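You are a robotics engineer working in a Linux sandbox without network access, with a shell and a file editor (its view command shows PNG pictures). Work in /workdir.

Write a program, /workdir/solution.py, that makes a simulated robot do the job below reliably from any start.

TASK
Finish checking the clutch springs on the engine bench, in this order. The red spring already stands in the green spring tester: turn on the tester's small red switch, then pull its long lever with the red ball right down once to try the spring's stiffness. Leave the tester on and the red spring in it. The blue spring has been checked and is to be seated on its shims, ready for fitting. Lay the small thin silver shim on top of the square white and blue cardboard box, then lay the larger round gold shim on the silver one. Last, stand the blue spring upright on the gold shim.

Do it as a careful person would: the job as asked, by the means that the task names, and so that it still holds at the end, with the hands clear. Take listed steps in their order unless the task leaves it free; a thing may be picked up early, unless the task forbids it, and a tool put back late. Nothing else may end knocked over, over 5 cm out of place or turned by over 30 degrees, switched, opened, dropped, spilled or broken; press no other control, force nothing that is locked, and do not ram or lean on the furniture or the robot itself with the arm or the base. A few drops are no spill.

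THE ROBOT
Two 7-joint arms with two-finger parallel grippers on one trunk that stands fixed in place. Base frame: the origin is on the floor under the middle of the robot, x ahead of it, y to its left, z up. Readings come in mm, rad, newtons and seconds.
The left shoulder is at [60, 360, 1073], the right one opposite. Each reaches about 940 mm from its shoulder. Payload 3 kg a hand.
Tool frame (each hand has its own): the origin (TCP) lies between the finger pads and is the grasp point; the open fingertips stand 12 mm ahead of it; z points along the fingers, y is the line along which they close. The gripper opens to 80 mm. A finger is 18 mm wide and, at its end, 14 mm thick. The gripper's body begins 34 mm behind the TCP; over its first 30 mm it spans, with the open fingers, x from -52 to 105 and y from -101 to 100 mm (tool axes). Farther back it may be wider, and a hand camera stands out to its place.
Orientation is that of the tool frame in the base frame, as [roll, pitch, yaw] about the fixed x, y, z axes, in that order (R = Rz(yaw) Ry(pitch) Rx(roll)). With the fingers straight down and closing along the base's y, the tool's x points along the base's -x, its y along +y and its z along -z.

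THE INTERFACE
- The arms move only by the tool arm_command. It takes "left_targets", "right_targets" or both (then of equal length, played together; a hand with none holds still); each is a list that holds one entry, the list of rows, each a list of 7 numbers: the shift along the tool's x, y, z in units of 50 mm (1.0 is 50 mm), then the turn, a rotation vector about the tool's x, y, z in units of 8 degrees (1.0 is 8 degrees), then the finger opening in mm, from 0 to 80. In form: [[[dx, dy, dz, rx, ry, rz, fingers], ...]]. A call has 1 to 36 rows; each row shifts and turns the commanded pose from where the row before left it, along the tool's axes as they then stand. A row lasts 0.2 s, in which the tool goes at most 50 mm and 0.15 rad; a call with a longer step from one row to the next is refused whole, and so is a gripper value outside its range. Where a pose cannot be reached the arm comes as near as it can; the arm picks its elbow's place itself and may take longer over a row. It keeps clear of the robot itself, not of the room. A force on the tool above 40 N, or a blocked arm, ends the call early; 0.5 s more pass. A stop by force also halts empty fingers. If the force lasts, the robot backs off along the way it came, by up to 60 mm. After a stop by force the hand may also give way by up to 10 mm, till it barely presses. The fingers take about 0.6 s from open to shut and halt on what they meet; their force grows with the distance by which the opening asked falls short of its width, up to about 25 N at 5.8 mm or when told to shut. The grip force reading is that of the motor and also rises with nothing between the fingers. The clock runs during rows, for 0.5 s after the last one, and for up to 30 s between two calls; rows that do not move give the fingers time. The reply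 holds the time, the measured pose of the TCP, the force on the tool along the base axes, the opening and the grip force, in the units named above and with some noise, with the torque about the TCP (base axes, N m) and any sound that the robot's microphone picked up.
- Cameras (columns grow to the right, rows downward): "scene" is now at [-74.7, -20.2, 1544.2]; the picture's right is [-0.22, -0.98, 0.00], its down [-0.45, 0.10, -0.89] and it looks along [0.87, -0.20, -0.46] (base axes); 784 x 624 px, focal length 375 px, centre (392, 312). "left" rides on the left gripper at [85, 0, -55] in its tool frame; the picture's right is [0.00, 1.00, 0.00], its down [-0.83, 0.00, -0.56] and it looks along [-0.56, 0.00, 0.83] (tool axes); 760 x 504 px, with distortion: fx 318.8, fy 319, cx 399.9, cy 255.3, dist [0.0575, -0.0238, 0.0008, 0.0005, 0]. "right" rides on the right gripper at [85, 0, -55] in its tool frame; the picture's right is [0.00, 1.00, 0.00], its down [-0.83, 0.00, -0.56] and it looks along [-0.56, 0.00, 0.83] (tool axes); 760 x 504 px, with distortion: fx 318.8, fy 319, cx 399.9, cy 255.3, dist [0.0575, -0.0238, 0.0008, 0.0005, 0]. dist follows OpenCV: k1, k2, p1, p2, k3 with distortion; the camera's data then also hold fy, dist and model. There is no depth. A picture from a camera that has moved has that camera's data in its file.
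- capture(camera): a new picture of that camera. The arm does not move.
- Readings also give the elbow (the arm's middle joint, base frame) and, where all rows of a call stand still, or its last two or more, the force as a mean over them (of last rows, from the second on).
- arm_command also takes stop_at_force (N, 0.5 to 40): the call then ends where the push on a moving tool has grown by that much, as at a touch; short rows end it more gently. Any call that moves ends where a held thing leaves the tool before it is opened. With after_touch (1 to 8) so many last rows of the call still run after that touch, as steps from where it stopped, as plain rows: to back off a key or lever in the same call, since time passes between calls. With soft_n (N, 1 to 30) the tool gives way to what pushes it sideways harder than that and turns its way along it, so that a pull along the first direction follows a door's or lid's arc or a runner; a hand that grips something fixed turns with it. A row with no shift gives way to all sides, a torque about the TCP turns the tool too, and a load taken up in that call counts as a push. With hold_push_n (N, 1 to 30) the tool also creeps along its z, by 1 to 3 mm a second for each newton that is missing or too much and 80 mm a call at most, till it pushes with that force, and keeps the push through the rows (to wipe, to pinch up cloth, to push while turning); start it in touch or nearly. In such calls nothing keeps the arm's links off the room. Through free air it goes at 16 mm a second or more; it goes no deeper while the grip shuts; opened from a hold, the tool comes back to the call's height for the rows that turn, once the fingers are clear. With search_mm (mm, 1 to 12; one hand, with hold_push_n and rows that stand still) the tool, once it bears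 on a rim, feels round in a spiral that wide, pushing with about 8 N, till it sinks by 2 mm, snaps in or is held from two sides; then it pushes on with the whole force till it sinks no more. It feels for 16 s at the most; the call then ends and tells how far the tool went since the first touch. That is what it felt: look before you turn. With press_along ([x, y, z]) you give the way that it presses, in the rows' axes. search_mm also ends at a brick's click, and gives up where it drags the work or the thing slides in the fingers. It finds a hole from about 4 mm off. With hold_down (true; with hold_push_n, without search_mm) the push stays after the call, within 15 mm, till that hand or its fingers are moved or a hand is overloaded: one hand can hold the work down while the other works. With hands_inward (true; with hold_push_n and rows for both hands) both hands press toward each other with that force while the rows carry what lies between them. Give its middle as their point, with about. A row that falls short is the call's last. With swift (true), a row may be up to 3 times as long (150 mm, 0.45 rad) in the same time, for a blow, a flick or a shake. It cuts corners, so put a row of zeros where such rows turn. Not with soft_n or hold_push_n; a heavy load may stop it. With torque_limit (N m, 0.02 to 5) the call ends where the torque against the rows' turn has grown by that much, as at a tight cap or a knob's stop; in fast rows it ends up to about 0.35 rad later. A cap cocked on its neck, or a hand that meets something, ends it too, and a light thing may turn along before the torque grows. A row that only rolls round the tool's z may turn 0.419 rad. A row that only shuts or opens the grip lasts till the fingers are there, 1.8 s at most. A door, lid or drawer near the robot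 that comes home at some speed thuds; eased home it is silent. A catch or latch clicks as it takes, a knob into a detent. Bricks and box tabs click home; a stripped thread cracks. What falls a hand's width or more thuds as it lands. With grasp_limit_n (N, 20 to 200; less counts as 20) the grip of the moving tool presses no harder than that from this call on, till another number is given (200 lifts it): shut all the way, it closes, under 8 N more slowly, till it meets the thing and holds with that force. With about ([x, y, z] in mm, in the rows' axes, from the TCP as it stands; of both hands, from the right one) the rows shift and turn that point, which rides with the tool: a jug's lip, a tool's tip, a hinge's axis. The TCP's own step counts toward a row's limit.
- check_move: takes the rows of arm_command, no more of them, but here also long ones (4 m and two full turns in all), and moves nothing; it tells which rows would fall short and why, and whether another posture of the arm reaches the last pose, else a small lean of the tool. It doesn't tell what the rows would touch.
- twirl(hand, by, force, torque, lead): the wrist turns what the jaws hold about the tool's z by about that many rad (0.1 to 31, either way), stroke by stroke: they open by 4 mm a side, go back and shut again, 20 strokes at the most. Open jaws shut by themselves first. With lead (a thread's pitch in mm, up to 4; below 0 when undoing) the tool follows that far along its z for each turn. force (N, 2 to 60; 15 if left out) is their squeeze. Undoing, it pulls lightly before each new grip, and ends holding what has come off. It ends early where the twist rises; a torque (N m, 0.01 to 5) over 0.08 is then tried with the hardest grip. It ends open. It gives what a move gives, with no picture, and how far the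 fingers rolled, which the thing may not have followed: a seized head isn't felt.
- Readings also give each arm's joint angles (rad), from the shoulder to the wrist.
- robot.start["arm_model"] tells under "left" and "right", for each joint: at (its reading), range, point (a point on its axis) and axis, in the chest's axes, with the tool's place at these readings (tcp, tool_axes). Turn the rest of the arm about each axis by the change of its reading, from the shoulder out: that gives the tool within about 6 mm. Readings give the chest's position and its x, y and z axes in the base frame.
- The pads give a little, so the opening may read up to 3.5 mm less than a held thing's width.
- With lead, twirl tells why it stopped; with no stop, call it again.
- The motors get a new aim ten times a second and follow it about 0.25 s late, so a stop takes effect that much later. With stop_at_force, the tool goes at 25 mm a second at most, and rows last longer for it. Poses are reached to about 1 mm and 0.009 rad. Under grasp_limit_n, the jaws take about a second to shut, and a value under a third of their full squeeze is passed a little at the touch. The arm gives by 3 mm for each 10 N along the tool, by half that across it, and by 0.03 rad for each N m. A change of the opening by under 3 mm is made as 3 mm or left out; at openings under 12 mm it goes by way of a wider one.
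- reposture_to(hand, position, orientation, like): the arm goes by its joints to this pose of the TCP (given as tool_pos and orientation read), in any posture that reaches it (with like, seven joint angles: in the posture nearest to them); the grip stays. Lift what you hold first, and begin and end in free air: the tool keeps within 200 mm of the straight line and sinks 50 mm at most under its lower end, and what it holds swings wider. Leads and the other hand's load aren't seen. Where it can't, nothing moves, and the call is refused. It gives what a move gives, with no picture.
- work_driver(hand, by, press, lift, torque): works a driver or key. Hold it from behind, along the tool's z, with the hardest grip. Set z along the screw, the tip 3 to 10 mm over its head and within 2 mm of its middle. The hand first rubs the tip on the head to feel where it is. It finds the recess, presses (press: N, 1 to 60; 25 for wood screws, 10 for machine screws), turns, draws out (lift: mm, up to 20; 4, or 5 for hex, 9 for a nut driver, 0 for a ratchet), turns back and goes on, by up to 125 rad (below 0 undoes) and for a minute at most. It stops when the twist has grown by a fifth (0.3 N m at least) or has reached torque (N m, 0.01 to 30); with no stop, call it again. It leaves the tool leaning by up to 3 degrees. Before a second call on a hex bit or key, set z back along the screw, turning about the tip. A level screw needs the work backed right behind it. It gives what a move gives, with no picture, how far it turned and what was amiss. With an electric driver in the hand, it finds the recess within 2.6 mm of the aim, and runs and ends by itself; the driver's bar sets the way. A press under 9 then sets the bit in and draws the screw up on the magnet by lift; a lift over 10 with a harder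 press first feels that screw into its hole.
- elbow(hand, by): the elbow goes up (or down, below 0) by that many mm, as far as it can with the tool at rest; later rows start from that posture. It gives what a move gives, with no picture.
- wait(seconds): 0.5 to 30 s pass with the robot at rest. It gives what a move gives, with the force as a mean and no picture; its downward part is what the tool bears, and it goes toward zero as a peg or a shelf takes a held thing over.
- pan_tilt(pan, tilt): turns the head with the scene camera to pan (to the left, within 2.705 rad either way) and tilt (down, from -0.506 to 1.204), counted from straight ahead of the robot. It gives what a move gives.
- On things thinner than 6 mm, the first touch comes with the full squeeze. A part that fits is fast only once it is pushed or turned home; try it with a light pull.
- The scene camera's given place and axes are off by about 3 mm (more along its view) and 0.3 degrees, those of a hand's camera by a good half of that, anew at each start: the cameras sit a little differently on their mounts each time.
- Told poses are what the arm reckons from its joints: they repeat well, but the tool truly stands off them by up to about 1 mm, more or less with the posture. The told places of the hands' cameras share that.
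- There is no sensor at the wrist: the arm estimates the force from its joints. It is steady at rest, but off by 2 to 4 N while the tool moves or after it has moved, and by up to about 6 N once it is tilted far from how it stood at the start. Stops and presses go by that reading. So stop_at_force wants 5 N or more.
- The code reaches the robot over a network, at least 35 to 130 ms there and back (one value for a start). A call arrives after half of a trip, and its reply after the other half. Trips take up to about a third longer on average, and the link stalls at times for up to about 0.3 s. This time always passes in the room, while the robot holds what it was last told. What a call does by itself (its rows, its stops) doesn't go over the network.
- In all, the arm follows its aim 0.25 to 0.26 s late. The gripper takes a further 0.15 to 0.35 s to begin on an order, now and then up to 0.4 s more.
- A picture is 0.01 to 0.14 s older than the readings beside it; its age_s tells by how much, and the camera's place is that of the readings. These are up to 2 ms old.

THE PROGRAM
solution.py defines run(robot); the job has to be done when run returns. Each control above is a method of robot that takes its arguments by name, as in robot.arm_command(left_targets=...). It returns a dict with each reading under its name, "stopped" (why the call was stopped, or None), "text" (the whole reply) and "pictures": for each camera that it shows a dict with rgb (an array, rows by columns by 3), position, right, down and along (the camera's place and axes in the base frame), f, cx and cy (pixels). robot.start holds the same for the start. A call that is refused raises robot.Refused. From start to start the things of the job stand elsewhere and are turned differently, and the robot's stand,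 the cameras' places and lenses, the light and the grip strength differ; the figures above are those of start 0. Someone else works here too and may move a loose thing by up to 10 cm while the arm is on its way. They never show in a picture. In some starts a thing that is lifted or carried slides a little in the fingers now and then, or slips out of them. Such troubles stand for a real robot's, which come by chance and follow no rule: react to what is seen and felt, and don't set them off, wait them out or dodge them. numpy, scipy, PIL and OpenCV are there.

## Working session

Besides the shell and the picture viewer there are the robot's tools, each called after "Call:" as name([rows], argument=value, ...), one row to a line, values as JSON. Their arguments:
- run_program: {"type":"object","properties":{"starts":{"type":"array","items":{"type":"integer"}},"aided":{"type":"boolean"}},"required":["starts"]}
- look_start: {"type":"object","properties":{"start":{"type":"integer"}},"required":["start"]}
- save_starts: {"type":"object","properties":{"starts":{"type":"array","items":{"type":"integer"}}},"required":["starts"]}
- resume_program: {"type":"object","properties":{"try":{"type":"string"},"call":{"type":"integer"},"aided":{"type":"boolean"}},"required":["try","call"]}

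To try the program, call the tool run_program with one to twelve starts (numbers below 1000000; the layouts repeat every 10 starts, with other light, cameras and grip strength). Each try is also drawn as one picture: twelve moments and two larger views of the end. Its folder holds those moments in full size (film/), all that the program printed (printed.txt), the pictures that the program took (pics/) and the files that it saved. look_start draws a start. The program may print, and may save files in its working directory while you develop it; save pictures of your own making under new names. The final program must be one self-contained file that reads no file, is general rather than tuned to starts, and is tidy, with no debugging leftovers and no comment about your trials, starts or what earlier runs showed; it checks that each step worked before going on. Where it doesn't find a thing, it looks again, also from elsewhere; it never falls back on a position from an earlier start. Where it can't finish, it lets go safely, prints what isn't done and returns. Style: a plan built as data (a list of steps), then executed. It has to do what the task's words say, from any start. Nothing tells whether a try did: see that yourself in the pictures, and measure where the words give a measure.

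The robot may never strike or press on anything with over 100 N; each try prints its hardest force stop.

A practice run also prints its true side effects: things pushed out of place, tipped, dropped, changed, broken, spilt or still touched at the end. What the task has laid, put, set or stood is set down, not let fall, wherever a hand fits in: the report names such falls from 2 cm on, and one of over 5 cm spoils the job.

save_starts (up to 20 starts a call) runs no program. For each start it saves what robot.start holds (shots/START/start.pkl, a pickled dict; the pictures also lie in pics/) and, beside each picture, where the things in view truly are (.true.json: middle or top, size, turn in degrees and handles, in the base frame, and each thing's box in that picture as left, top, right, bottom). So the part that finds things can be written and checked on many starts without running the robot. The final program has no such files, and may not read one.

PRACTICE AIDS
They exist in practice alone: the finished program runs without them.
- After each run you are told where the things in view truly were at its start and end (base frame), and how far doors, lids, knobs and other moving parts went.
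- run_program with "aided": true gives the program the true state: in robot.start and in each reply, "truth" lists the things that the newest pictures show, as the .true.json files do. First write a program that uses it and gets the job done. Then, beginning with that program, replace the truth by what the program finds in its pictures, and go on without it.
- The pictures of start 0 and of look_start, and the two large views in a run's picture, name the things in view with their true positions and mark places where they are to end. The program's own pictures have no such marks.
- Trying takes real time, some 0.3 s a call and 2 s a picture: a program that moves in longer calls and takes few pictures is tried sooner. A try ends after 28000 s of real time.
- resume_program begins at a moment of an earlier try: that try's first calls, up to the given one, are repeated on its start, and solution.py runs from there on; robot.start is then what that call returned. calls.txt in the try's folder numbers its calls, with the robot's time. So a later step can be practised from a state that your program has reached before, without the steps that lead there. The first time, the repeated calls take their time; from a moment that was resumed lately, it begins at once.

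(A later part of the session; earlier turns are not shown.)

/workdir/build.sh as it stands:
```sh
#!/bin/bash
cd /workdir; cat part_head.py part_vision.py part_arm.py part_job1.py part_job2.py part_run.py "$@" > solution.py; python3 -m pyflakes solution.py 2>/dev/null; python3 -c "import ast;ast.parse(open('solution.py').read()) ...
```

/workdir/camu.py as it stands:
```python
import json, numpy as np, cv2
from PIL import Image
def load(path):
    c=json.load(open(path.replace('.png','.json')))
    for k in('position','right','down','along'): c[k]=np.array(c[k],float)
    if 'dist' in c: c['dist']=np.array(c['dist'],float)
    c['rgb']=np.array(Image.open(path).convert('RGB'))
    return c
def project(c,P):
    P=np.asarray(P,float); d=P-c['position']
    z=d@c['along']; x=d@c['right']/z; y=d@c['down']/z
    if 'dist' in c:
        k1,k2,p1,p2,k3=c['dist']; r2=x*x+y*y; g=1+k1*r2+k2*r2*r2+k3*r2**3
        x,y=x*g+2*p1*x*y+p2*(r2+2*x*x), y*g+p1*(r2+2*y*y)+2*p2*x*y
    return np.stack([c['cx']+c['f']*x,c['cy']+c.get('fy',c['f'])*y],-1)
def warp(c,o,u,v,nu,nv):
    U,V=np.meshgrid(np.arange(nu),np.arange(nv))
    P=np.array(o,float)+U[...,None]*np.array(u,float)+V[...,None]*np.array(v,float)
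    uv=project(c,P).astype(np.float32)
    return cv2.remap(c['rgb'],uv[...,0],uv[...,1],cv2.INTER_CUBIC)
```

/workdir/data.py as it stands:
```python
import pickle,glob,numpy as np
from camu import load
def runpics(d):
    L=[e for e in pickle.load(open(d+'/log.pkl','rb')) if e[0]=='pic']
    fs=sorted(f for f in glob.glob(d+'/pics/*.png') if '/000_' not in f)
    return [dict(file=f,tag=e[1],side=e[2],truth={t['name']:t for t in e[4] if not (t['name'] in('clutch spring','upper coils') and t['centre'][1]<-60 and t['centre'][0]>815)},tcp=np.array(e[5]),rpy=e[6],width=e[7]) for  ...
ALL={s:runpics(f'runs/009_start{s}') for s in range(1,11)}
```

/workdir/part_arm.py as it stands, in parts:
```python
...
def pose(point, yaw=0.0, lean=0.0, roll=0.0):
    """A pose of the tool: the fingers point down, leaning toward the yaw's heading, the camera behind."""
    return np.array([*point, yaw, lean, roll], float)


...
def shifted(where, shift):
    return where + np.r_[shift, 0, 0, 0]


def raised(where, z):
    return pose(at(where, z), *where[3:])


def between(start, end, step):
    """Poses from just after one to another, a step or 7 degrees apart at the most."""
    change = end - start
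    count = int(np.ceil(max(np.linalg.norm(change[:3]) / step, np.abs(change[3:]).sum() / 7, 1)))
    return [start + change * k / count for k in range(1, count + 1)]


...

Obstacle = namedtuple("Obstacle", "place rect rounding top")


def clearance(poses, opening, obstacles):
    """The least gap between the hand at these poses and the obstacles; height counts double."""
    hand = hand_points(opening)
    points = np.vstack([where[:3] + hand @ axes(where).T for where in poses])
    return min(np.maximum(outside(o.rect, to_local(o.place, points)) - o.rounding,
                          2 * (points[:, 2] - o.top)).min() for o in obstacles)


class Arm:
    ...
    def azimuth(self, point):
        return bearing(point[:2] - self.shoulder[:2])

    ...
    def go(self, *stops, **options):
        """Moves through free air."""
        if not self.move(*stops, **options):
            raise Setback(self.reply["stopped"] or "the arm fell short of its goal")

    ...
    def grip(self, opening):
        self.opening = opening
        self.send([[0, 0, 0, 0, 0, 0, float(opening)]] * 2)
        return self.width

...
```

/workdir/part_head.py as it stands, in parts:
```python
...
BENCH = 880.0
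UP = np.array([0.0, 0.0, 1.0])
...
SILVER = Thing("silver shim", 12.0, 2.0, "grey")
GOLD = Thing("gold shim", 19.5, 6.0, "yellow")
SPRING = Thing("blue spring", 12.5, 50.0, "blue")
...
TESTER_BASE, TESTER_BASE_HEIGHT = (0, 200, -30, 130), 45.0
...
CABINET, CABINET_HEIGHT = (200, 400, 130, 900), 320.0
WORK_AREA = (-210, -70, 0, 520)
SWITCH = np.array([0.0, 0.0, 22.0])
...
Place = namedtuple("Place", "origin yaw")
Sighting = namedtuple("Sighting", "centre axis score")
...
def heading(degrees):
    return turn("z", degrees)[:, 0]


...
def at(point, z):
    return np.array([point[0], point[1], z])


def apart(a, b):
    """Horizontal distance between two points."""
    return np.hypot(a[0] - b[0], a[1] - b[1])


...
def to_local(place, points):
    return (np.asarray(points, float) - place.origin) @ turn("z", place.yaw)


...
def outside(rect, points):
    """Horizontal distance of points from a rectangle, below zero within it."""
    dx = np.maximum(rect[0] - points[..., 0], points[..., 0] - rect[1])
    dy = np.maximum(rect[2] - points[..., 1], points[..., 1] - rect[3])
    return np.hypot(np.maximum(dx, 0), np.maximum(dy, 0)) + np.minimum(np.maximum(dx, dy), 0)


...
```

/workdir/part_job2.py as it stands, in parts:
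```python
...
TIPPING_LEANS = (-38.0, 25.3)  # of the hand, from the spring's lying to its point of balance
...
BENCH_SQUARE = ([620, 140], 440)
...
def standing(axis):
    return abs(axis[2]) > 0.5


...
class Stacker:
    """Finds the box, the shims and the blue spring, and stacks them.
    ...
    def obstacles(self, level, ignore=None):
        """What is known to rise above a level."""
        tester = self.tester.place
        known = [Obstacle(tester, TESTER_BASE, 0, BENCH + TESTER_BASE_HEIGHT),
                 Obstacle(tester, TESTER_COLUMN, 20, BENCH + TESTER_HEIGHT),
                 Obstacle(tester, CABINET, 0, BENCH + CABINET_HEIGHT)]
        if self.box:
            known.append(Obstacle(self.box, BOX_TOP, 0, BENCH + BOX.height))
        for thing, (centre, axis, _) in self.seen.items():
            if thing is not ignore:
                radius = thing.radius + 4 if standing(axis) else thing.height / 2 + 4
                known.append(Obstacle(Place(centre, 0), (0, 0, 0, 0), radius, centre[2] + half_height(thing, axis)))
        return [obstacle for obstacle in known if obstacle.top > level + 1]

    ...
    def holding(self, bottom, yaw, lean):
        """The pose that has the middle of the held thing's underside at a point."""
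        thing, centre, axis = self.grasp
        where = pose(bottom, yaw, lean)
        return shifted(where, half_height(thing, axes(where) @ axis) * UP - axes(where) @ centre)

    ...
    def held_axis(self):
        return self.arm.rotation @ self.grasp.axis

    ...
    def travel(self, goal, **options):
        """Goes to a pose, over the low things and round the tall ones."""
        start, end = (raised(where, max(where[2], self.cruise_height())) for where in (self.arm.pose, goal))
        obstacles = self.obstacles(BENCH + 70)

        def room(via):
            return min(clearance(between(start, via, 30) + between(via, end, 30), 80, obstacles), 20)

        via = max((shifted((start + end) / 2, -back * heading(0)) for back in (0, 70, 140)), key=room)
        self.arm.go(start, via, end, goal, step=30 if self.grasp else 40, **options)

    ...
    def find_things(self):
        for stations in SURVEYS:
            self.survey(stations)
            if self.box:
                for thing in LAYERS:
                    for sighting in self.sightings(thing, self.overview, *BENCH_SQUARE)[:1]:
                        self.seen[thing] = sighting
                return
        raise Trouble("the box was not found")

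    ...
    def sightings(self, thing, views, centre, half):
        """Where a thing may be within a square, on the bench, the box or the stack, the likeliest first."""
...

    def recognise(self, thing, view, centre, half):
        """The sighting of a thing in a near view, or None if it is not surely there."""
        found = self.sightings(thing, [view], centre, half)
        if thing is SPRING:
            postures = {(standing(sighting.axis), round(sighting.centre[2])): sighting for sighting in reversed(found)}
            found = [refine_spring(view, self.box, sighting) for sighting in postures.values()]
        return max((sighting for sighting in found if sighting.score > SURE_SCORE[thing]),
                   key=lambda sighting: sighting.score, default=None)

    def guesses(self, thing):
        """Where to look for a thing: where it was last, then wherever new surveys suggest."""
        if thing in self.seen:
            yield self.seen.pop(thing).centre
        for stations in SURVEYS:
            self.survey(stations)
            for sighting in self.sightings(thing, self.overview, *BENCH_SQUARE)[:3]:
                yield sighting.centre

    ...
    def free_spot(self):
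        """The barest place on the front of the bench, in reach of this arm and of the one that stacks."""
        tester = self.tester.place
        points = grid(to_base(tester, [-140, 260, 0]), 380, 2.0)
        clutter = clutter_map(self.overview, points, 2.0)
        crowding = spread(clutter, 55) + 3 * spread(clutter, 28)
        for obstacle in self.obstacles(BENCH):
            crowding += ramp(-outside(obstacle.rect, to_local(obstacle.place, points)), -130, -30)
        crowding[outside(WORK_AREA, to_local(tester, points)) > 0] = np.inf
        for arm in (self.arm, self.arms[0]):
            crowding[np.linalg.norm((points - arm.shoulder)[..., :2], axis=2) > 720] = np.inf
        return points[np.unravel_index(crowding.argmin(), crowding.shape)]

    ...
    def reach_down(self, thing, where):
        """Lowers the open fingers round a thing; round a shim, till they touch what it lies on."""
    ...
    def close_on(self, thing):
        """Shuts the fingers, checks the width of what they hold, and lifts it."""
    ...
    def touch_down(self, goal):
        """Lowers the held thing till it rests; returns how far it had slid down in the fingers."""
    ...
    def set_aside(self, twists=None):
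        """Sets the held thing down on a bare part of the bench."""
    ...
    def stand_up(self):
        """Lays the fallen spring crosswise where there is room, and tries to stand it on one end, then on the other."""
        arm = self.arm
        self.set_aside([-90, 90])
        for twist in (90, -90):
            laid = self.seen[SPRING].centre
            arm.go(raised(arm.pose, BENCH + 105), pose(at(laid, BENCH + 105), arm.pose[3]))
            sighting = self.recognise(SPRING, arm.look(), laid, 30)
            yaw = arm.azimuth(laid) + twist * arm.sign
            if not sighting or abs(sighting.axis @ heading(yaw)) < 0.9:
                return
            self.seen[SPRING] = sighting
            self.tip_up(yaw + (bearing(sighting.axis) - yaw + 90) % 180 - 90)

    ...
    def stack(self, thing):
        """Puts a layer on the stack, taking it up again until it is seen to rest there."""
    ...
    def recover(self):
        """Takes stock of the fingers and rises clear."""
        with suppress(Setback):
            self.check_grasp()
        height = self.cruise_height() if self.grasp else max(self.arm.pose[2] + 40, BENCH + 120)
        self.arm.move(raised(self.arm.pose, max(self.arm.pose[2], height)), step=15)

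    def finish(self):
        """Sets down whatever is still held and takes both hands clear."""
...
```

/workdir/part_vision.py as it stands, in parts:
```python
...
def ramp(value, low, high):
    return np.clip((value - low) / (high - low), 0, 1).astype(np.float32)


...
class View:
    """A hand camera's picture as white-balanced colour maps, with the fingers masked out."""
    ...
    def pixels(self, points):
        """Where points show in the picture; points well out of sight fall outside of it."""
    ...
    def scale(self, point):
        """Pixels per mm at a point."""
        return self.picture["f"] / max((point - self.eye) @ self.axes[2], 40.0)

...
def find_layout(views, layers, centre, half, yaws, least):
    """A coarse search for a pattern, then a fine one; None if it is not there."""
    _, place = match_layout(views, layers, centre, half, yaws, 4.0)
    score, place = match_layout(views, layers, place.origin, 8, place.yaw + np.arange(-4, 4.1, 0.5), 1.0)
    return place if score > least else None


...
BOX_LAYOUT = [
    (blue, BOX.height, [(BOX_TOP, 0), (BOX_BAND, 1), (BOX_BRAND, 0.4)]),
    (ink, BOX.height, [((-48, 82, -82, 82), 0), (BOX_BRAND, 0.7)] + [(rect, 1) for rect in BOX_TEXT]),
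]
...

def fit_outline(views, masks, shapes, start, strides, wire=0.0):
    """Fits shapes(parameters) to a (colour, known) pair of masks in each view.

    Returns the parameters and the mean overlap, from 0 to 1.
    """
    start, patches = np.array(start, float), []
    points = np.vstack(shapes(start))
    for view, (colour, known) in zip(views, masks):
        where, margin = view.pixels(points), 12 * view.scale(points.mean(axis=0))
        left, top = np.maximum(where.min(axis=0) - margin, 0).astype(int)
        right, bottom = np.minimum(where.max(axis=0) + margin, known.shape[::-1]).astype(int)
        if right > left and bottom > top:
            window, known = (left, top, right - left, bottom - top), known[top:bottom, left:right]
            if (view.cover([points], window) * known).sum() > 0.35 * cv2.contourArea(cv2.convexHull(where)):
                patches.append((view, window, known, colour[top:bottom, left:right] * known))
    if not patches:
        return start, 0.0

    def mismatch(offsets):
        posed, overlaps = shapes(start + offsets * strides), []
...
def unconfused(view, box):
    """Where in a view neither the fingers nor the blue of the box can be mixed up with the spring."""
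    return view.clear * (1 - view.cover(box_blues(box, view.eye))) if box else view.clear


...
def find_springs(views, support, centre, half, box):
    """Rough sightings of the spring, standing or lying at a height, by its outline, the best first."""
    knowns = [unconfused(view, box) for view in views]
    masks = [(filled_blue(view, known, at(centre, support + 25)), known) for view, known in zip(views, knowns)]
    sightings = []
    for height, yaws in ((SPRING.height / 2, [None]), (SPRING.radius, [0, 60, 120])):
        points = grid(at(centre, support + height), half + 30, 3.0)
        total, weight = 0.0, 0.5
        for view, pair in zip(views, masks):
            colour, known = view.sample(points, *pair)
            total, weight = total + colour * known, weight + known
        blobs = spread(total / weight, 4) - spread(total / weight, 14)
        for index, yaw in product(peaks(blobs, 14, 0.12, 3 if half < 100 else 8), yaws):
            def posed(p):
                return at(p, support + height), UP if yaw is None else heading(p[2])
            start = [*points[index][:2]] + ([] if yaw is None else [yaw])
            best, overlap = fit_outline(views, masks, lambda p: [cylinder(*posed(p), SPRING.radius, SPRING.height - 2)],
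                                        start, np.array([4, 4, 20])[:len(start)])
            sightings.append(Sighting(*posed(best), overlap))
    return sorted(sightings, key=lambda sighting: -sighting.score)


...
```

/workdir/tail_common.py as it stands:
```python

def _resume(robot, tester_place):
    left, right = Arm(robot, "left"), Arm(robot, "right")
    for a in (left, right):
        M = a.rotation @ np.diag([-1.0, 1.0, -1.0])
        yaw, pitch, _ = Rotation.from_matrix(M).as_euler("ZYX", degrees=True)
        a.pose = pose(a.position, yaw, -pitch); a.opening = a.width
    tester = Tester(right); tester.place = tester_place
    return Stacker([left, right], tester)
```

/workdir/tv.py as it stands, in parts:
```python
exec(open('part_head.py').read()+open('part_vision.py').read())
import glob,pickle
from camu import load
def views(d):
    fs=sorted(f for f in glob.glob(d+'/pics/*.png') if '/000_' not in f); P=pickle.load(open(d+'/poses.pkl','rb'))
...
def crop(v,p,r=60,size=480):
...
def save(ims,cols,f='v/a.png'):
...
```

View /workdir/v/a.png

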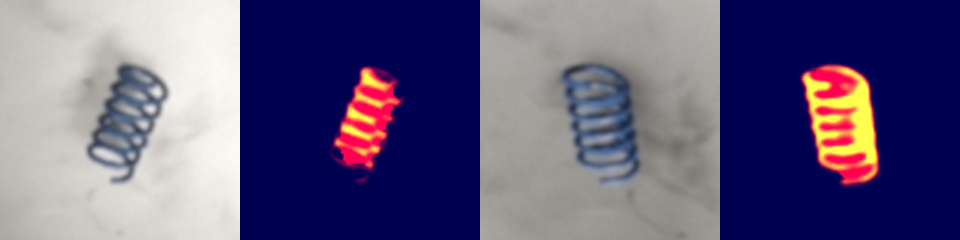

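```bash
cd /workdir && python3 - <<'E'
def edit(f,pairs):
    s=open(f).read()
    for a,b in pairs:
        assert s.count(a)==1,(a,s.count(a))
        s=s.replace(a,b)
    open(f,'w').write(s)
edit('part_head.py',[('''WORK_AREA =''','''SCALE, SCALE_HEIGHT = (0, 300, -400, -135), 300.0
WORK_AREA =''')])
edit('part_vision.py',[('def fit_outline(views, masks, shapes, start, strides, wire=0.0):','def fit_outline(views, masks, shapes, start, strides, wire=0.0, margin=12.0):'),
('''        where, margin = view.pixels(points), 12 * view.scale(points.mean(axis=0))
        left, top = np.maximum(where.min(axis=0) - margin, 0).astype(int)
        right, bottom = np.minimum(where.max(axis=0) + margin, known.shape[::-1]).astype(int)
''','''        where, border = view.pixels(points), margin * view.scale(points.mean(axis=0))
        left, top = np.maximum(where.min(axis=0) - border, 0).astype(int)
        right, bottom = np.minimum(where.max(axis=0) + border, known.shape[::-1]).astype(int)
'''),
('''start, np.array([4, 4, 20])[:len(start)])''','''start, np.array([4, 4, 20])[:len(start)], margin=25)''')])
edit('part_job2.py',[('''                 Obstacle(tester, CABINET, 0, BENCH + CABINET_HEIGHT)]''','''                 Obstacle(tester, CABINET, 0, BENCH + CABINET_HEIGHT),
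                 Obstacle(tester, SCALE, 0, BENCH + SCALE_HEIGHT)]'''),
('''                    for sighting in self.sightings(thing, self.overview, *BENCH_SQUARE)[:1]:''','''                    for sighting in self.candidates(thing)[:1]:'''),
('''    def recognise(self''','''    def candidates(self, thing):
        """The distinct sightings of a thing in the overview, leaving out those among the tall furnishings."""
        found = []
        for sighting in self.sightings(thing, self.overview, *BENCH_SQUARE):
            in_the_open = all(tall.distance(sighting.centre) > 0 for tall in self.obstacles(BENCH + 150))
            if in_the_open and all(apart(sighting.centre, other.centre) > 30 for other in found):
                found.append(sighting)
        return found

    def recognise(self'''),
('''            for sighting in self.sightings(thing, self.overview, *BENCH_SQUARE)[:3]:''','''            for sighting in self.candidates(thing)[:4]:'''),
('''ramp(-outside(obstacle.rect, to_local(obstacle.place, points)), -130, -30)''','''ramp(-obstacle.distance(points), -130, -30)'''),
('''        """Goes to a pose, over the low things and round the tall ones."""''','''        """Goes to a pose, over the low things and round the tall ones; nothing is carried over the tester."""'''),
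('''            return min(clearance(between(start, via, 30) + between(via, end, 30), 80, obstacles), 20)
''','''            way = np.array(between(start, via, 20) + between(via, end, 20))
            from_tester = outside(TESTER_BASE, to_local(self.tester.place, way[:, :3])).min() if self.grasp else np.inf
            return min(clearance(way, 80, obstacles), 20), min(from_tester, 35)
'''),
])
edit('part_arm.py',[('''Obstacle = namedtuple("Obstacle", "place rect rounding top")
''','''class Obstacle(namedtuple("Obstacle", "place rect rounding top")):
    """An upright block on a rectangle, widened all round by its rounding."""

    def distance(self, points):
        return outside(self.rect, to_local(self.place, points)) - self.rounding
'''),
('''    return min(np.maximum(outside(o.rect, to_local(o.place, points)) - o.rounding,
                          2 * (points[:, 2] - o.top)).min() for o in obstacles)''','''    return min(np.maximum(each.distance(points), 2 * (points[:, 2] - each.top)).min() for each in obstacles)''')])
E
cat > t_sv.py <<'E'
exec(open('part_head.py').read()+open('part_vision.py').read()+open('part_arm.py').read()+open('part_job1.py').read()+open('part_job2.py').read())
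import glob,pickle,time,types
from camu import load
from data import ALL
np.set_printoptions(precision=1, suppress=True, linewidth=200)
print([p['tag'] for p in ALL[1]])
E
python3 t_sv.py; cat t_spr.py | head -30
```

```text
['surveyR', 'knob1', 'knob2', 'ball1', 'ball2', 'survey', 'survey', 'survey', 'mid 2.00 mm valve shim', 'look 2.00 mm valve shim', 'hover 2.00 mm valve shim', 'lifted 2.00 mm valve shim', 'over 2.00 mm valve shim', 'placed 2.00 mm valve shim', 'after 2.00 mm valve shim', 'mid ride height shim', 'look ride height shim', 'hover ride height shim', 'lifted ride height shim', 'over ride height shim', 'placed ride height shim', 'after ride height shim', 'mid clutch spring', 'look clutch spring', 'hover clutch spring', 'lifted clutch spring', 'over clutch spring', 'placed clutch spring', 'after clutch spring']
from t_box import *
n='clutch spring'
def show(S,t,ax):
    good=[x for x in S if apart(x.centre,t)<10 and abs(x.axis@ax)>0.9]; alt=[x for x in S if apart(x.centre,t)<40 and abs(x.axis@ax)<=0.9]; bad=[x for x in S if apart(x.centre,t)>=40]
    f=lambda L:L[0].score if L else 0
    return '%.2f/%.2f/%.2f e%.1f'%(f(good),f(alt),f(bad),apart(good[0].centre,t) if good else 9)
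def tru(p):
    a=np.array(p['truth'][n]['centre']); b=np.array(p['truth']['upper coils']['centre']) if p['truth'][n]['tilt']>45 else a+[0,0,25]; return (a+b)/2,(b-a)/np.linalg.norm(b-a)
for s in range(1,11):
    P=ALL[s]; sv=[p for p in P if p['tag']=='survey']; b=[p['truth']['clutch kit box'] for p in P if 'clutch kit box' in p['truth']][0]
    box=find_layout([V(p) for p in sv],BOX_LAYOUT,b['centre'],20,[b['yaw']],0.3)
    t,ax=tru([p for p in sv if n in p['truth']][0]); t0=time.time()
    print(s,end=':')
    for p in P:
        k=p['tag'].split()[0]
        if n in p['tag'] and k in('mid','look','hover','placed','after') and n in p['truth']:
            t,ax=tru(p); sup=p['truth'][n]['foot_top_z'][0]; v=V(p)
            S=find_springs([v],sup,t,60,box); S=[[x for x in S if (x.axis[2]>.5)==u][:1] for u in(0,1)]
            print(' ',k[0],show(sorted([refine_spring(v,box,x) for x in S[0]+S[1]],key=lambda x:-x.score),t,ax).replace('/0.00 e',' e'),end='')
        if n in p['tag'] and k in('lifted','over') and p['width']>10:
            t,ax=tru(p); v=V(p); R=Rotation.from_euler('xyz',p['rpy']).as_matrix(); c0=p['tcp']+2*UP
            x=fit_coils(v,box,lambda q:(c0+R@q[:3],Rotation.from_rotvec(R[:,1]*q[3],degrees=True).apply(UP)),[4,1,2,6])
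            print('  IN %.2f'%x.score,(R.T@(x.centre-t)).round(),'tilt %.0f'%np.degrees(np.arccos(x.axis[2])),end='')
    print(' %.0fs'%(time.time()-t0))
```

```bash
cd /workdir && cat > t_sv.py <<'E'
exec(open('part_head.py').read()+open('part_vision.py').read()+open('part_arm.py').read()+open('part_job1.py').read()+open('part_job2.py').read())
import glob,pickle,time,types
from camu import load
from data import ALL
np.set_printoptions(precision=0, suppress=True, linewidth=200)
def V(p): return View(load(p['file']),p['tcp'],Rotation.from_euler('xyz',p['rpy']).as_matrix(),p['width'])
for s in range(1,11):
    P=ALL[s]; vs=[V(p) for p in P if p['tag']=='survey']
    sw=[p['truth']['spring tester switch'] for p in P if 'spring tester switch' in p['truth']][0]['pivot']
    st=Stacker([None],types.SimpleNamespace(place=Place(at(sw,880),0))); st.overview=vs
    st.box=find_layout(vs,BOX_LAYOUT,*BENCH_SQUARE,range(0,360,5),0.5)
    t0=time.time()
    print(s,' '.join('%s%s%.2f'%(c.centre,'u' if standing(c.axis) else 'l',c.score) for c in st.candidates(SPRING)[:4]),'%.1f'%(time.time()-t0))
    for th in (SILVER,GOLD): print('    ',' '.join('%s%.2f'%(c.centre,c.score) for c in st.candidates(th)[:3]))
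E
python3 t_sv.py
```

```text
1 [ 474. -100.  905.]u0.90 [678. 410. 892.]l0.55 [677. 464. 892.]l0.53 [1038. -335.  892.]l0.39 0.9
     [ 655. -133.  881.]0.52 [674.  86. 931.]0.23 [701. 109. 931.]0.20
     [480. 157. 883.]0.85
2 [535. -67. 905.]u0.88 [758. 457. 892.]l0.60 [756. 508. 892.]l0.57 [683. 117. 892.]l0.55 0.9
     [644. 129. 881.]0.51 [811. 131. 931.]0.23 [777. 122. 931.]0.23
     [682. 423. 883.]0.80
3 [588. -88. 905.]u0.90 [706. 471. 892.]l0.59 [703. 524. 892.]l0.56 [1112. -149.  892.]l0.42 0.9
     [607. 195. 881.]0.43 [727. 101. 931.]0.22 [869.  37. 881.]0.22
     [647. 377. 883.]0.73
4 [687. -94. 905.]u0.90 [705. 370. 892.]l0.62 [704. 423. 892.]l0.57 [1061. -330.  905.]u0.48 0.9
     [614. 190. 881.]0.67 [929.  96. 881.]0.25 [790.  81. 931.]0.23
     [486. 100. 883.]0.73
5 [507.  53. 905.]u0.86 [766. 464. 892.]l0.60 [764. 517. 892.]l0.59 [745. 492. 905.]u0.46 0.7
     [595. 127. 881.]0.66 [862. 361. 881.]0.25 [795. 243. 931.]0.24
     [640. 469. 883.]0.77
6 [595. -11. 905.]u0.79 [754. 427. 892.]l0.59 [748. 471. 892.]l0.59 [1107. -308.  892.]l0.36 1.0
     [537.  46. 881.]0.63 [633. 473. 881.]0.23 [842. 134. 881.]0.21
     [586. 257. 883.]0.75
7 [618. -95. 905.]u0.78 [804. 413. 892.]l0.68 [801. 463. 892.]l0.63 [1101. -331.  905.]u0.44 0.9
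     [688. 130. 881.]0.52
     [714. 193. 883.]0.69
8 [ 653. -160.  905.]u0.85 [664. 367. 892.]l0.56 [660. 418. 892.]l0.51 [692.  20. 892.]l0.40 0.9
     [588. 106. 881.]0.70 [822. -29. 881.]0.24 [909. -23. 881.]0.21
     [659. 229. 883.]0.78
9 [644. -45. 905.]u0.88 [704. 490. 892.]l0.59 [703. 546. 892.]l0.58 [688. 520. 905.]u0.47 1.1
     [518.  92. 881.]0.71 [769. 322. 931.]0.23 [743. 295. 931.]0.21
     [621.  74. 883.]0.70
10 [ 514. -183.  905.]u0.83 [1057. -388.  905.]u0.63 [706. 331. 892.]l0.56 [695. 380. 892.]l0.54 0.7
     [636. 172. 881.]0.55 [762. -68. 881.]0.30 [799.  66. 881.]0.27
     [533. -56. 883.]0.79
```

```bash
cd /workdir && cat > ed.py <<'E'
def edit(f,pairs):
    s=open(f).read()
    for a,b in pairs:
        assert s.count(a)==1,(a,s.count(a))
        s=s.replace(a,b)
    open(f,'w').write(s)
E
python3 - <<'E'
from ed import edit
edit('part_job2.py',[('self.set_aside([-90, 90])','self.set_aside([90 if arm.pose[3] > arm.azimuth(arm.pose) else -90])')])
E
cat > tail1.py <<'E'

def run(robot):
    st = _resume(robot, Place(np.array([783., -171, 880]), 0.4))
    st.arm.opening = 80
    st.recover()
    st.find_things()
    st.seen[SILVER] = Sighting(np.array([792., 120, 931]), UP, 1); st.seen[GOLD] = Sighting(np.array([792.5, 119.5, 935]), UP, 1)
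    carry = Stacker.carry; once = [1]
    def carry2(self, goal):
        if once and standing(self.held_axis()):
            once.pop()
            self.arm.go(shifted(self.arm.pose, 15 * UP)); self.arm.grip(28); self.arm.grip(0)
        return carry(self, goal)
    Stacker.carry = carry2
    try:
        st.stack(SPRING)
    except Trouble as t: print('TROUBLE', t)
    st.finish()
E
./build.sh dbg.py tail_common.py tail1.py
```

```text
(no output)
```

Call:
resume_program(try="015_start32", call=116)

```text
start 32: the program ran to its end; ended at 603 s after 214 calls; force stops 0; side effects: clutch spring tipped; picture: runs/021_start32/film.png
truly, at the start (base frame, mm): spring tester switch middle [768.0, -170.0, 902.0], turned to 0.0 degrees (shut 0.0, open 90.0); spring tester lever middle [872.0, -165.0, 1183.0], turned to -0.0 degrees (shut 0.0, open 80.0); 2.00 mm valve shim middle [642.0, 123.0, 881.0], turned 145.0 degrees; clutch kit box middle [786.0, 119.0, 905.0], turned -158.0 degrees; ride height shim middle [680.0, 421.0, 883.0], turned 107.0 degrees; clutch spring middle [530.0, -69.0, 892.0], turned -10.0 degrees
truly, at the end (base frame, mm): spring tester switch middle [768.0, -170.0, 902.0], turned to 90.0 degrees (shut 0.0, open 90.0); spring tester lever middle [872.0, -165.0, 1183.0], turned to -0.0 degrees (shut 0.0, open 80.0); clutch kit box middle [786.0, 119.0, 905.0], turned -158.0 degrees; ride height shim middle [791.0, 119.0, 935.0], turned 81.0 degrees; clutch spring middle [709.0, 35.0, 892.0], turned -124.0 degrees; cylinder head middle [633.0, -470.0, 925.0], turned 98.0 degrees; job card pad middle [599.0, 562.0, 884.0], turned -93.0 degrees
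truly, parts that move: spring tester switch turns from 0 (shut) to 90 (open) degrees: 0 at the start, 0 to 90 on the way, 90 at the end; spring tester lever turns from 0 (shut) to 80 (open) degrees: -0 at the start, -0 to -0 on the way, -0 at the end; upper coils slides from 0 (shut) to 14 (open) mm: -0 at the start, -0 to 0.1 on the way, -0 at the end; spring tester ram slides from 0 (shut) to 55 (open) mm: -0 at the start, -0 to -0 on the way, -0 at the end; valves drawer slides from 0 (shut) to 377 (open) mm: 0 at the start, 0 to 0 on the way, 0 at the end; keys drawer slides from 0 (shut) to 377 (open) mm: 0 at the start, 0 to 0 on the way, 0 at the end; spanners drawer slides from 0 (shut) to 377 (open) mm: 0 at the start, 0 to 0 on the way, 0 at the end; buckets drawer slides from 0 (shut) to 377 (open) mm: 0 at the start, 0 to 0 on the way, 0 at the end
Trying again: stopped in row 10 (left hand): the held thing left the tool; the commanded pose is now the measured one
Trying again: stopped in row 13 (left hand): the held thing left the tool; the commanded pose is now the measured one
Trying again: the blue spring is no longer where it was
Trying again: the blue spring is no longer where it was
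Trying again: the blue spring is no longer where it was
Trying again: the blue spring is no longer where it was
Trying again: the blue spring is no longer where it was
Trying again: the blue spring is no longer where it was
Trying again: the blue spring is no longer where it was
Trying again: the blue spring is no longer where it was
Trying again: the blue spring is no longer where it was
Trying again: the blue spring is no longer where it was
Trying again: the blue spring is no longer where it was
Trying again: the blue spring is no longer where it was
Trying again: the blue spring is no longer where it was
Trying again: the blue spring is no longer where it was
Trying again: the blue spring is no longer where it was
Trying again: the blue spring is no longer where it was
TROUBLE the blue spring could not be put in its place
```

```bash
cd /workdir && cat > tr.sh <<'E'
#!/bin/bash
d=$(ls -d runs/$1* | tail -1); [ -n "$2" ] && d=runs/$1_start$2
cat $d/printed.txt; grep -v "^find_shims\|^fit_coils\|^grip [1-9]\|^feel_down" $d/trace.txt | cut -c1-140 | sed 's/blue spring/spring/;s/ shim//'
E
chmod +x tr.sh; ./tr.sh 021
```

```text
Trying again: stopped in row 10 (left hand): the held thing left the tool; the commanded pose is now the measured one
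Trying again: stopped in row 13 (left hand): the held thing left the tool; the commanded pose is now the measured one
Trying again: the blue spring is no longer where it was
Trying again: the blue spring is no longer where it was
Trying again: the blue spring is no longer where it was
Trying again: the blue spring is no longer where it was
Trying again: the blue spring is no longer where it was
Trying again: the blue spring is no longer where it was
Trying again: the blue spring is no longer where it was
Trying again: the blue spring is no longer where it was
Trying again: the blue spring is no longer where it was
Trying again: the blue spring is no longer where it was
Trying again: the blue spring is no longer where it was
Trying again: the blue spring is no longer where it was
Trying again: the blue spring is no longer where it was
Trying again: the blue spring is no longer where it was
Trying again: the blue spring is no longer where it was
Trying again: the blue spring is no longer where it was
TROUBLE the blue spring could not be put in its place
find_layout  -> P([791. 119. 880.] 202.0)
find_things  -> None
recognise spring view4 [578.5  -7.6 892.5] 20 -> S([574.8  -7.1 892.5] -12 0.77)
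plan_grasp spring view4 -> [574.8  -7.1 903.  -12.3   0.    0. ]
recognise spring view5 [574.8  -7.1 892.5] 10 -> S([575.   -6.7 892.5] -11 0.78)
grip 0 -> 24.40
free_spot  -> [639.2 330.  880. ]
STOP [610.6 181.  933.9] stopped in row 10 (left hand): the held thing left the tool; the commanded pose is now the measured one
stand_up raised Setback('stopped in row 10 (left hand): the held thing left the tool; the commanded pose is now the measured one')
recognise spring view6 [610.4 180.8 924.1] 20 -> S([602.9 129.8 892.5] 33 0.81)
recognise spring view7 [602.9 129.8 892.5] 20 -> S([602.7 130.1 892.5] 32 0.71)
plan_grasp spring view7 -> [602.7 130.1 903.   31.7   0.    0. ]
recognise spring view8 [602.7 130.1 892.5] 10 -> S([602.1 131.8 892.5] -148 0.68)
grip 0 -> 24.50
free_spot  -> [639.2 330.  880. ]
touch_down [639.2 329.9 902.8  87.    0.    0. ] -> 0.10
recognise spring view9 [640.1 330.1 892.5] 30 -> S([639.3 330.5 892.5] 87 0.78)
grip 0 -> 24.60
touch_down [637.6 300.9 910.   86.8  25.3   0. ] -> 9.31
tip_up 86.82 -> None
recognise spring view10 [637.7 305.3 908. ] 30 -> None
stand_up  -> None
recognise spring view11 [637.7 305.3 908. ] 20 -> None
recognise spring view11 [637.7 305.3 908. ] 120 -> None
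find_layout  -> P([791. 119. 880.] 202.0)
recognise spring view15 [755.4 455.7 892.5] 20 -> None
recognise spring view15 [755.4 455.7 892.5] 120 -> S([658.  477.1 892.5] 115 0.78)
recognise spring view16 [658.  477.1 892.5] 20 -> S([659.9 477.6 892.5] 116 0.72)
plan_grasp spring view16 -> [659.9 477.6 903.  -64.3   0.    0. ]
recognise spring view17 [659.9 477.6 892.5] 10 -> S([658.7 475.8 892.5] 115 0.76)
grip 0 -> 24.50
free_spot  -> [637.2 -68.  880. ]
see_grasp view18 -> -0.00
STOP [636.7 -68.4 943.5] stopped in row 13 (left hand): the held thing left the tool; the commanded pose is now the measured one
stand_up raised Setback('stopped in row 13 (left hand): the held thing left the tool; the commanded pose is now the measured one')
recognise spring view19 [637.3 -67.3 932.3] 20 -> S([636.3 -60.9 892.5] 53 0.76)
plan_grasp spring view19 -> [636.3 -60.9 903.   53.2   0.    0. ]
recognise spring view20 [636.3 -60.9 892.5] 10 -> S([635.4 -58.1 892.5] 55 0.67)
grip 0 -> 24.50
free_spot  -> [637.2 -68.  880. ]
touch_down [637.  -68.3 902.8  53.4   0.    0. ] -> 0.30
recognise spring view21 [637.6 -68.1 892.5] 30 -> S([636.5 -68.2 892.5] 54 0.66)
grip 0 -> 24.60
touch_down [619.4 -92.  910.4  54.4  25.3   0. ] -> 0.97
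tip_up 54.40 -> None
recognise spring view22 [621.9 -88.3 908. ] 30 -> None
stand_up  -> None
recognise spring view23 [621.9 -88.3 908. ] 20 -> None
recognise spring view23 [621.9 -88.3 908. ] 120 -> None
find_layout  -> P([791. 119. 880.] 202.0)
recognise spring view27 [706.1  31.7 892.5] 20 -> S([707.   29.8 892.5] 55 0.57)
plan_grasp spring view27 -> [707.   29.8 903.   55.2   0.    0. ]
recognise spring view28 [707.   29.8 892.5] 10 -> None
recognise spring view29 [707.   29.8 892.5] 20 -> S([706.9  29.5 892.5] 54 0.56)
plan_grasp spring view29 -> [706.9  29.5 903.   54.2   0.    0. ]
recognise spring view30 [706.9  29.5 892.5] 10 -> None
recognise spring view31 [706.9  29.5 892.5] 20 -> S([706.8  29.6 892.5] 55 0.56)
plan_grasp spring view31 -> [706.8  29.6 903.   54.9   0.    0. ]
recognise spring view32 [706.8  29.6 892.5] 10 -> None
recognise spring view33 [706.8  29.6 892.5] 20 -> S([706.7  29.8 892.5] 56 0.56)
plan_grasp spring view33 -> [706.7  29.8 903.   55.8   0.    0. ]
recognise spring view34 [706.7  29.8 892.5] 10 -> None
recognise spring view35 [706.7  29.8 892.5] 20 -> None
recognise spring view35 [706.7  29.8 892.5] 120 -> None
find_layout  -> P([791. 119. 880.] 202.0)
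recognise spring view39 [705.8  31.7 892.5] 20 -> S([706.9  29.7 892.5] 55 0.56)
plan_grasp spring view39 -> [706.9  29.7 903.   54.9   0.    0. ]
recognise spring view40 [706.9  29.7 892.5] 10 -> None
recognise spring view41 [706.9  29.7 892.5] 20 -> S([706.8  29.7 892.5] 55 0.55)
plan_grasp spring view41 -> [706.8  29.7 903.   54.8   0.    0. ]
recognise spring view42 [706.8  29.7 892.5] 10 -> None
recognise spring view43 [706.8  29.7 892.5] 20 -> None
recognise spring view43 [706.8  29.7 892.5] 120 -> None
find_layout  -> P([791. 119. 880.] 202.0)
recognise spring view47 [706.4  31.7 892.5] 20 -> S([706.8  29.4 892.5] 55 0.57)
plan_grasp spring view47 -> [706.8  29.4 903.   54.8   0.    0. ]
recognise spring view48 [706.8  29.4 892.5] 10 -> None
recognise spring view49 [706.8  29.4 892.5] 20 -> S([706.4  29.4 892.5] 55 0.55)
plan_grasp spring view49 -> [706.4  29.4 903.   54.9   0.    0. ]
recognise spring view50 [706.4  29.4 892.5] 10 -> None
recognise spring view51 [706.4  29.4 892.5] 20 -> None
recognise spring view51 [706.4  29.4 892.5] 120 -> None
find_layout  -> P([791. 119. 880.] 202.0)
recognise spring view55 [706.3  31.3 892.5] 20 -> S([706.4  29.8 892.5] 55 0.55)
plan_grasp spring view55 -> [706.4  29.8 903.   55.    0.    0. ]
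recognise spring view56 [706.4  29.8 892.5] 10 -> None
recognise spring view57 [706.4  29.8 892.5] 20 -> S([706.4  29.2 892.5] 55 0.55)
plan_grasp spring view57 -> [706.4  29.2 903.   55.3   0.    0. ]
recognise spring view58 [706.4  29.2 892.5] 10 -> None
recognise spring view59 [706.4  29.2 892.5] 20 -> S([706.7  29.2 892.5] 55 0.56)
plan_grasp spring view59 -> [706.7  29.2 903.   54.7   0.    0. ]
recognise spring view60 [706.7  29.2 892.5] 10 -> None
recognise spring view61 [706.7  29.2 892.5] 20 -> S([706.5  29.6 892.5] 55 0.56)
plan_grasp spring view61 -> [706.5  29.6 903.   55.2   0.    0. ]
recognise spring view62 [706.5  29.6 892.5] 10 -> None
recognise spring view63 [706.5  29.6 892.5] 20 -> S([706.6  29.4 892.5] 55 0.57)
plan_grasp spring view63 -> [706.6  29.4 903.   54.8   0.    0. ]
recognise spring view64 [706.6  29.4 892.5] 10 -> None
recognise spring view65 [706.6  29.4 892.5] 20 -> S([706.4  29.4 892.5] 55 0.57)
plan_grasp spring view65 -> [706.4  29.4 903.   55.2   0.    0. ]
recognise spring view66 [706.4  29.4 892.5] 10 -> None
recognise spring view67 [706.4  29.4 892.5] 20 -> S([705.9  28.6 892.5] 55 0.56)
plan_grasp spring view67 -> [705.9  28.6 903.   55.1   0.    0. ]
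recognise spring view68 [705.9  28.6 892.5] 10 -> None
recognise spring view69 [705.9  28.6 892.5] 20 -> S([706.8  29.4 892.5] 55 0.55)
plan_grasp spring view69 -> [706.8  29.4 903.   54.9   0.    0. ]
recognise spring view70 [706.8  29.4 892.5] 10 -> None
```

```bash
cd /workdir && cat > t_a.py <<'E'
from tv import *
V=views('runs/021_start32')
box=Place(np.array([791.,119,880]),202)
ims=[]
for n in (29,30):
    v=V(n); k=unconfused(v,box)
    ims.append(crop(v,[707,30,892],90,300))
    v.picture['rgb']=np.dstack([ramp(v.blueness,0,.4)*255,v.colours['blue']*0,k*120]).astype(np.uint8)
    ims.append(crop(v,[707,30,892],90,300))
save(ims,4)
E
python3 t_a.py; grep -B3 "view30 " runs/021_start32/trace.txt | cut -c1-120; grep -n "feel_down\|grip" runs/021_start32/trace.txt | head -30
```

```text
plan_grasp blue spring view29 -> [706.9  29.5 903.   54.2   0.    0. ]
fit_coils  -> S([710.3  29.4 892.5] 90 0.43)
fit_coils  -> S([701.3  21.6 905. ] up 0.53)
recognise blue spring view30 [706.9  29.5 892.5] 10 -> None
15:grip 0 -> 24.40
29:grip 0 -> 24.50
31:feel_down 902.80 -> 0.10
33:grip 54.00 -> 54.50
37:grip 0 -> 24.60
38:feel_down 909.99 -> 9.31
40:grip 54.00 -> 54.00
62:grip 0 -> 24.50
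78:grip 0 -> 24.50
80:feel_down 902.80 -> 0.30
82:grip 54.00 -> 54.50
86:grip 0 -> 24.60
87:feel_down 910.43 -> 0.97
89:grip 54.00 -> 53.60
```

View /workdir/v/a.png

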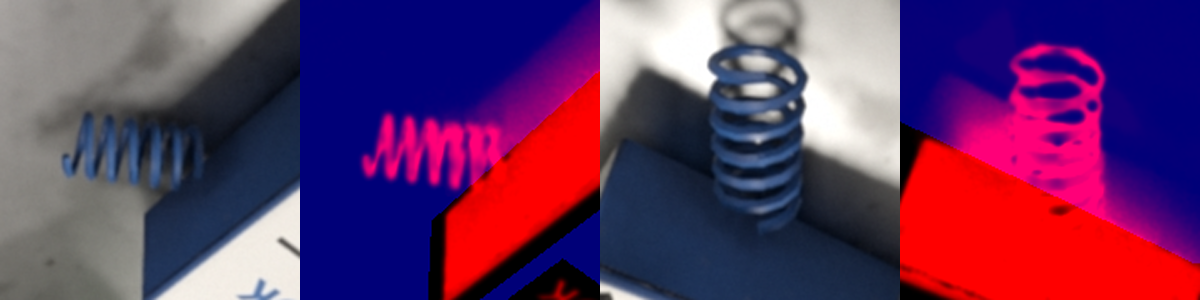

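```bash
cd /workdir && grep -n capture runs/021_start32/calls.txt | sed -n 28,36p; ls runs/021_start32/pics/*.png | sed -n 8,13p
cat > tail2.py <<'E'

def _truth(robot, tag):
    r = robot.capture(camera='left')
    print(tag, r['t'], r['left_contact_force'], r['left_tool_pos'], [(t['name'][-6:], t['centre'], t.get('tilt'), t.get('now'), t.get('foot_top_z')) for t in r['truth'] if t['name'] in ('clutch spring', 'upper coils') and t['centre'][0] < 800])
def run(robot):
    st = _resume(robot, Place(np.array([783., -171, 880]), 0.4))
    st.box = Place(np.array([791., 119, 880]), 202)
    arm = st.arm; yaw = 86.8
    _truth(robot, 'start')
    centre = np.array([639.3, 330.5, 892.5]); st.seen[SPRING] = Sighting(centre, heading(yaw), 1)
    where = pose(at(centre, BENCH + 17), yaw, TIPPING_LEANS[0])
    arm.go(pose(at(where, BENCH + 105), yaw), raised(where, BENCH + 90), raised(where, BENCH + 55))
    st.reach_down(SPRING, where)
    st.close_on(SPRING)
    _truth(robot, 'lifted')
    balanced = st.holding(at(centre - SPRING.height / 2 * heading(yaw), BENCH + 3), yaw, TIPPING_LEANS[1])
    arm.go(shifted(balanced, 9 * UP), step=15)
    _truth(robot, 'tipped')
    st.touch_down(balanced)
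    _truth(robot, 'touch')
    arm.grip(54)
    _truth(robot, 'open')
    arm.go(shifted(arm.pose, 20 * UP), shifted(arm.pose, 55 * UP), step=10)
    _truth(robot, 'up')
    arm.go(pose(at(centre, BENCH + 200), yaw))
    _truth(robot, 'end')
E
./build.sh dbg.py tail_common.py tail2.py
```

```text
125:125 227.1 s capture
127:127 229.6 s capture
135:135 243.1 s capture
137:137 245.3 s capture
139:139 248.9 s capture
151:151 267.4 s capture
164:164 287.0 s capture
166:166 291.2 s capture
168:168 294.0 s capture
runs/021_start32/pics/168_left.png
runs/021_start32/pics/170_left.png
runs/021_start32/pics/184_left.png
runs/021_start32/pics/198_left.png
runs/021_start32/pics/200_left.png
runs/021_start32/pics/202_left.png
```

Call:
resume_program(try="021_start32", call=151, aided=true)

```text
start 32: the program crashed; ended at 271 s after 1 calls; force stops 0; side effects: clutch spring tipped; clutch spring was dropped, not set down; picture: runs/022_start32/film.png
truly, at the start (base frame, mm): spring tester switch middle [768.0, -170.0, 902.0], turned to 0.0 degrees (shut 0.0, open 90.0); spring tester lever middle [872.0, -165.0, 1183.0], turned to -0.0 degrees (shut 0.0, open 80.0); 2.00 mm valve shim middle [642.0, 123.0, 881.0], turned 145.0 degrees; clutch kit box middle [786.0, 119.0, 905.0], turned -158.0 degrees; ride height shim middle [680.0, 421.0, 883.0], turned 107.0 degrees; clutch spring middle [530.0, -69.0, 892.0], turned -10.0 degrees
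truly, at the end (base frame, mm): spring tester switch middle [768.0, -170.0, 902.0], turned to 90.0 degrees (shut 0.0, open 90.0); spring tester lever middle [872.0, -165.0, 1183.0], turned to -0.0 degrees (shut 0.0, open 80.0); clutch kit box middle [786.0, 119.0, 905.0], turned -158.0 degrees; ride height shim middle [791.0, 119.0, 935.0], turned 81.0 degrees; clutch spring middle [645.0, 393.0, 892.0], turned 85.0 degrees; job card pad middle [600.0, 560.0, 884.0], turned -94.0 degrees; upper coils middle [643.0, 368.0, 892.0], slid to -0.0 (shut 0.0, open 14.0); ink pad middle [790.0, 480.0, 888.0], turned -90.0 degrees; inlet valve middle [585.0, 482.0, 721.0], turned -90.0 degrees; inlet valve middle [588.0, 352.0, 721.0], turned -86.0 degrees; valves drawer middle [687.0, 285.0, 724.0], slid to 0.0 (shut 0.0, open 377.0); buckets drawer middle [687.0, 285.0, 638.0], slid to 0.0 (shut 0.0, open 377.0); cylinder head middle [633.0, -470.0, 925.0], turned 98.0 degrees
truly, parts that move: spring tester switch turns from 0 (shut) to 90 (open) degrees: 0 at the start, 0 to 90 on the way, 90 at the end; spring tester lever turns from 0 (shut) to 80 (open) degrees: -0 at the start, -0 to -0 on the way, -0 at the end; upper coils slides from 0 (shut) to 14 (open) mm: -0 at the start, -0 to 0.1 on the way, -0 at the end; spring tester ram slides from 0 (shut) to 55 (open) mm: -0 at the start, -0 to -0 on the way, -0 at the end; valves drawer slides from 0 (shut) to 377 (open) mm: 0 at the start, 0 to 0 on the way, 0 at the end; keys drawer slides from 0 (shut) to 377 (open) mm: 0 at the start, 0 to 0 on the way, 0 at the end; spanners drawer slides from 0 (shut) to 377 (open) mm: 0 at the start, 0 to 0 on the way, 0 at the end; buckets drawer slides from 0 (shut) to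 377 (open) mm: 0 at the start, 0 to 0 on the way, 0 at the end
Traceback (most recent call last):
  File "solution.py", line 1346, in run
    _truth(robot, 'start')
    ~~~~~~^^^^^^^^^^^^^^^^
  File "solution.py", line 1341, in _truth
    print(tag, r['t'], r['left_contact_force'], r['left_tool_pos'], [(t['name'][-6:], t['centre'], t.get('tilt'), t.get('now'), t.get('foot_top_z')) for t in r['truth'] if t['name'] in ('clutch spring', 'upper coils') and t['centre'][0] < 800])
               ~^^^^^
KeyError: 't'
```

```bash
cd /workdir && ./tr.sh 022 | cut -c1-260; cat runs/022*/printed.txt | cut -c1-260 | head -0
```

```text
Traceback (most recent call last):
  File "solution.py", line 1346, in run
    _truth(robot, 'start')
    ~~~~~~^^^^^^^^^^^^^^^^
  File "solution.py", line 1341, in _truth
    print(tag, r['t'], r['left_contact_force'], r['left_tool_pos'], [(t['name'][-6:], t['centre'], t.get('tilt'), t.get('now'), t.get('foot_top_z')) for t in r['truth'] if t['name'] in ('clutch spring', 'upper coils') and t['centre'][0] < 800])
               ~^^^^^
KeyError: 't'
```

```bash
cd /workdir && sed -i "s/r\['t'\], //; s/yaw = 86.8/yaw = -98.0/; s/639.3, 330.5, 892.5/617.8, 282.7, 892.5/" tail2.py && ./build.sh dbg.py tail_common.py tail2.py
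```

```text
(no output)
```

Call:
resume_program(try="015_start32", call=129, aided=true)

```text
start 32: the program crashed; ended at 230 s after 1 calls; force stops 0; side effects: clutch spring tipped; picture: runs/023_start32/film.png
truly, at the start (base frame, mm): spring tester switch middle [768.0, -170.0, 902.0], turned to 0.0 degrees (shut 0.0, open 90.0); spring tester lever middle [872.0, -165.0, 1183.0], turned to -0.0 degrees (shut 0.0, open 80.0); 2.00 mm valve shim middle [642.0, 123.0, 881.0], turned 145.0 degrees; clutch kit box middle [786.0, 119.0, 905.0], turned -158.0 degrees; ride height shim middle [680.0, 421.0, 883.0], turned 107.0 degrees; clutch spring middle [530.0, -69.0, 892.0], turned -10.0 degrees
truly, at the end (base frame, mm): spring tester switch middle [768.0, -170.0, 902.0], turned to 90.0 degrees (shut 0.0, open 90.0); spring tester lever middle [872.0, -165.0, 1183.0], turned to -0.0 degrees (shut 0.0, open 80.0); clutch kit box middle [786.0, 119.0, 905.0], turned -158.0 degrees; ride height shim middle [791.0, 119.0, 935.0], turned 81.0 degrees; clutch spring middle [616.0, 271.0, 892.0], turned -98.0 degrees; upper coils middle [620.0, 296.0, 892.0], slid to -0.0 (shut 0.0, open 14.0); valves drawer middle [687.0, 285.0, 724.0], slid to 0.0 (shut 0.0, open 377.0); inlet valve middle [588.0, 352.0, 721.0], turned -86.0 degrees; ink pad middle [790.0, 480.0, 888.0], turned -90.0 degrees; job card pad middle [600.0, 560.0, 884.0], turned -94.0 degrees; buckets drawer middle [687.0, 285.0, 638.0], slid to 0.0 (shut 0.0, open 377.0); inlet valve middle [585.0, 482.0, 721.0], turned -90.0 degrees; rubber stamp middle [800.0, 610.0, 919.0], turned -90.0 degrees; cams drawer middle [687.0, 285.0, 551.0], slid to 0.0 (shut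 0.0, open 377.0); cylinder head middle [633.0, -470.0, 925.0], turned 98.0 degrees; 2.45 drawer middle [1042.0, 281.0, 981.0], slid to -0.0 (shut 0.0, open 115.0)
truly, parts that move: spring tester switch turns from 0 (shut) to 90 (open) degrees: 0 at the start, 0 to 90 on the way, 90 at the end; spring tester lever turns from 0 (shut) to 80 (open) degrees: -0 at the start, -0 to -0 on the way, -0 at the end; upper coils slides from 0 (shut) to 14 (open) mm: -0 at the start, -0 to -0 on the way, -0 at the end; valves drawer slides from 0 (shut) to 377 (open) mm: 0 at the start, 0 to 0 on the way, 0 at the end; buckets drawer slides from 0 (shut) to 377 (open) mm: 0 at the start, 0 to 0 on the way, 0 at the end; cams drawer slides from 0 (shut) to 377 (open) mm: 0 at the start, 0 to 0 on the way, 0 at the end; 2.45 drawer slides from 0 (shut) to 115 (open) mm: -0 at the start, -0 to -0 on the way, -0 at the end
Traceback (most recent call last):
  File "solution.py", line 1346, in run
    _truth(robot, 'start')
    ~~~~~~^^^^^^^^^^^^^^^^
  File "solution.py", line 1341, in _truth
    print(tag, r['left_contact_force'], r['left_tool_pos'], [(t['name'][-6:], t['centre'], t.get('tilt'), t.get('now'), t.get('foot_top_z')) for t in r['truth'] if t['name'] in ('clutch spring', 'upper coils') and t['centre'][0] < 800])
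               ~^^^^^^^^^^^^^^^^^^^^^^
KeyError: 'left_contact_force'
```

```bash
cd /workdir && cat runs/023*/printed.txt | cut -c1-260; cat runs/023*/trace.txt
```

```text
Traceback (most recent call last):
  File "solution.py", line 1346, in run
    _truth(robot, 'start')
    ~~~~~~^^^^^^^^^^^^^^^^
  File "solution.py", line 1341, in _truth
    print(tag, r['left_contact_force'], r['left_tool_pos'], [(t['name'][-6:], t['centre'], t.get('tilt'), t.get('now'), t.get('foot_top_z')) for t in r['truth'] if t['name'] in ('clutch spring', 'upper coils') and t['centre'][0] < 800])
               ~^^^^^^^^^^^^^^^^^^^^^^
KeyError: 'left_contact_force'
```

```bash
cd /workdir && python3 - <<'E'
from ed import edit
edit('tail2.py',[("print(tag, r['left_contact_force'], r['left_tool_pos'], [","print(tag, A[0].force, A[0].position, A[0].width, ["),("def _truth(","A = []\ndef _truth("),("yaw = -98.0","yaw = -98.0; A.append(arm)")])
E
./build.sh dbg.py tail_common.py tail2.py
```

```text
(no output)
```

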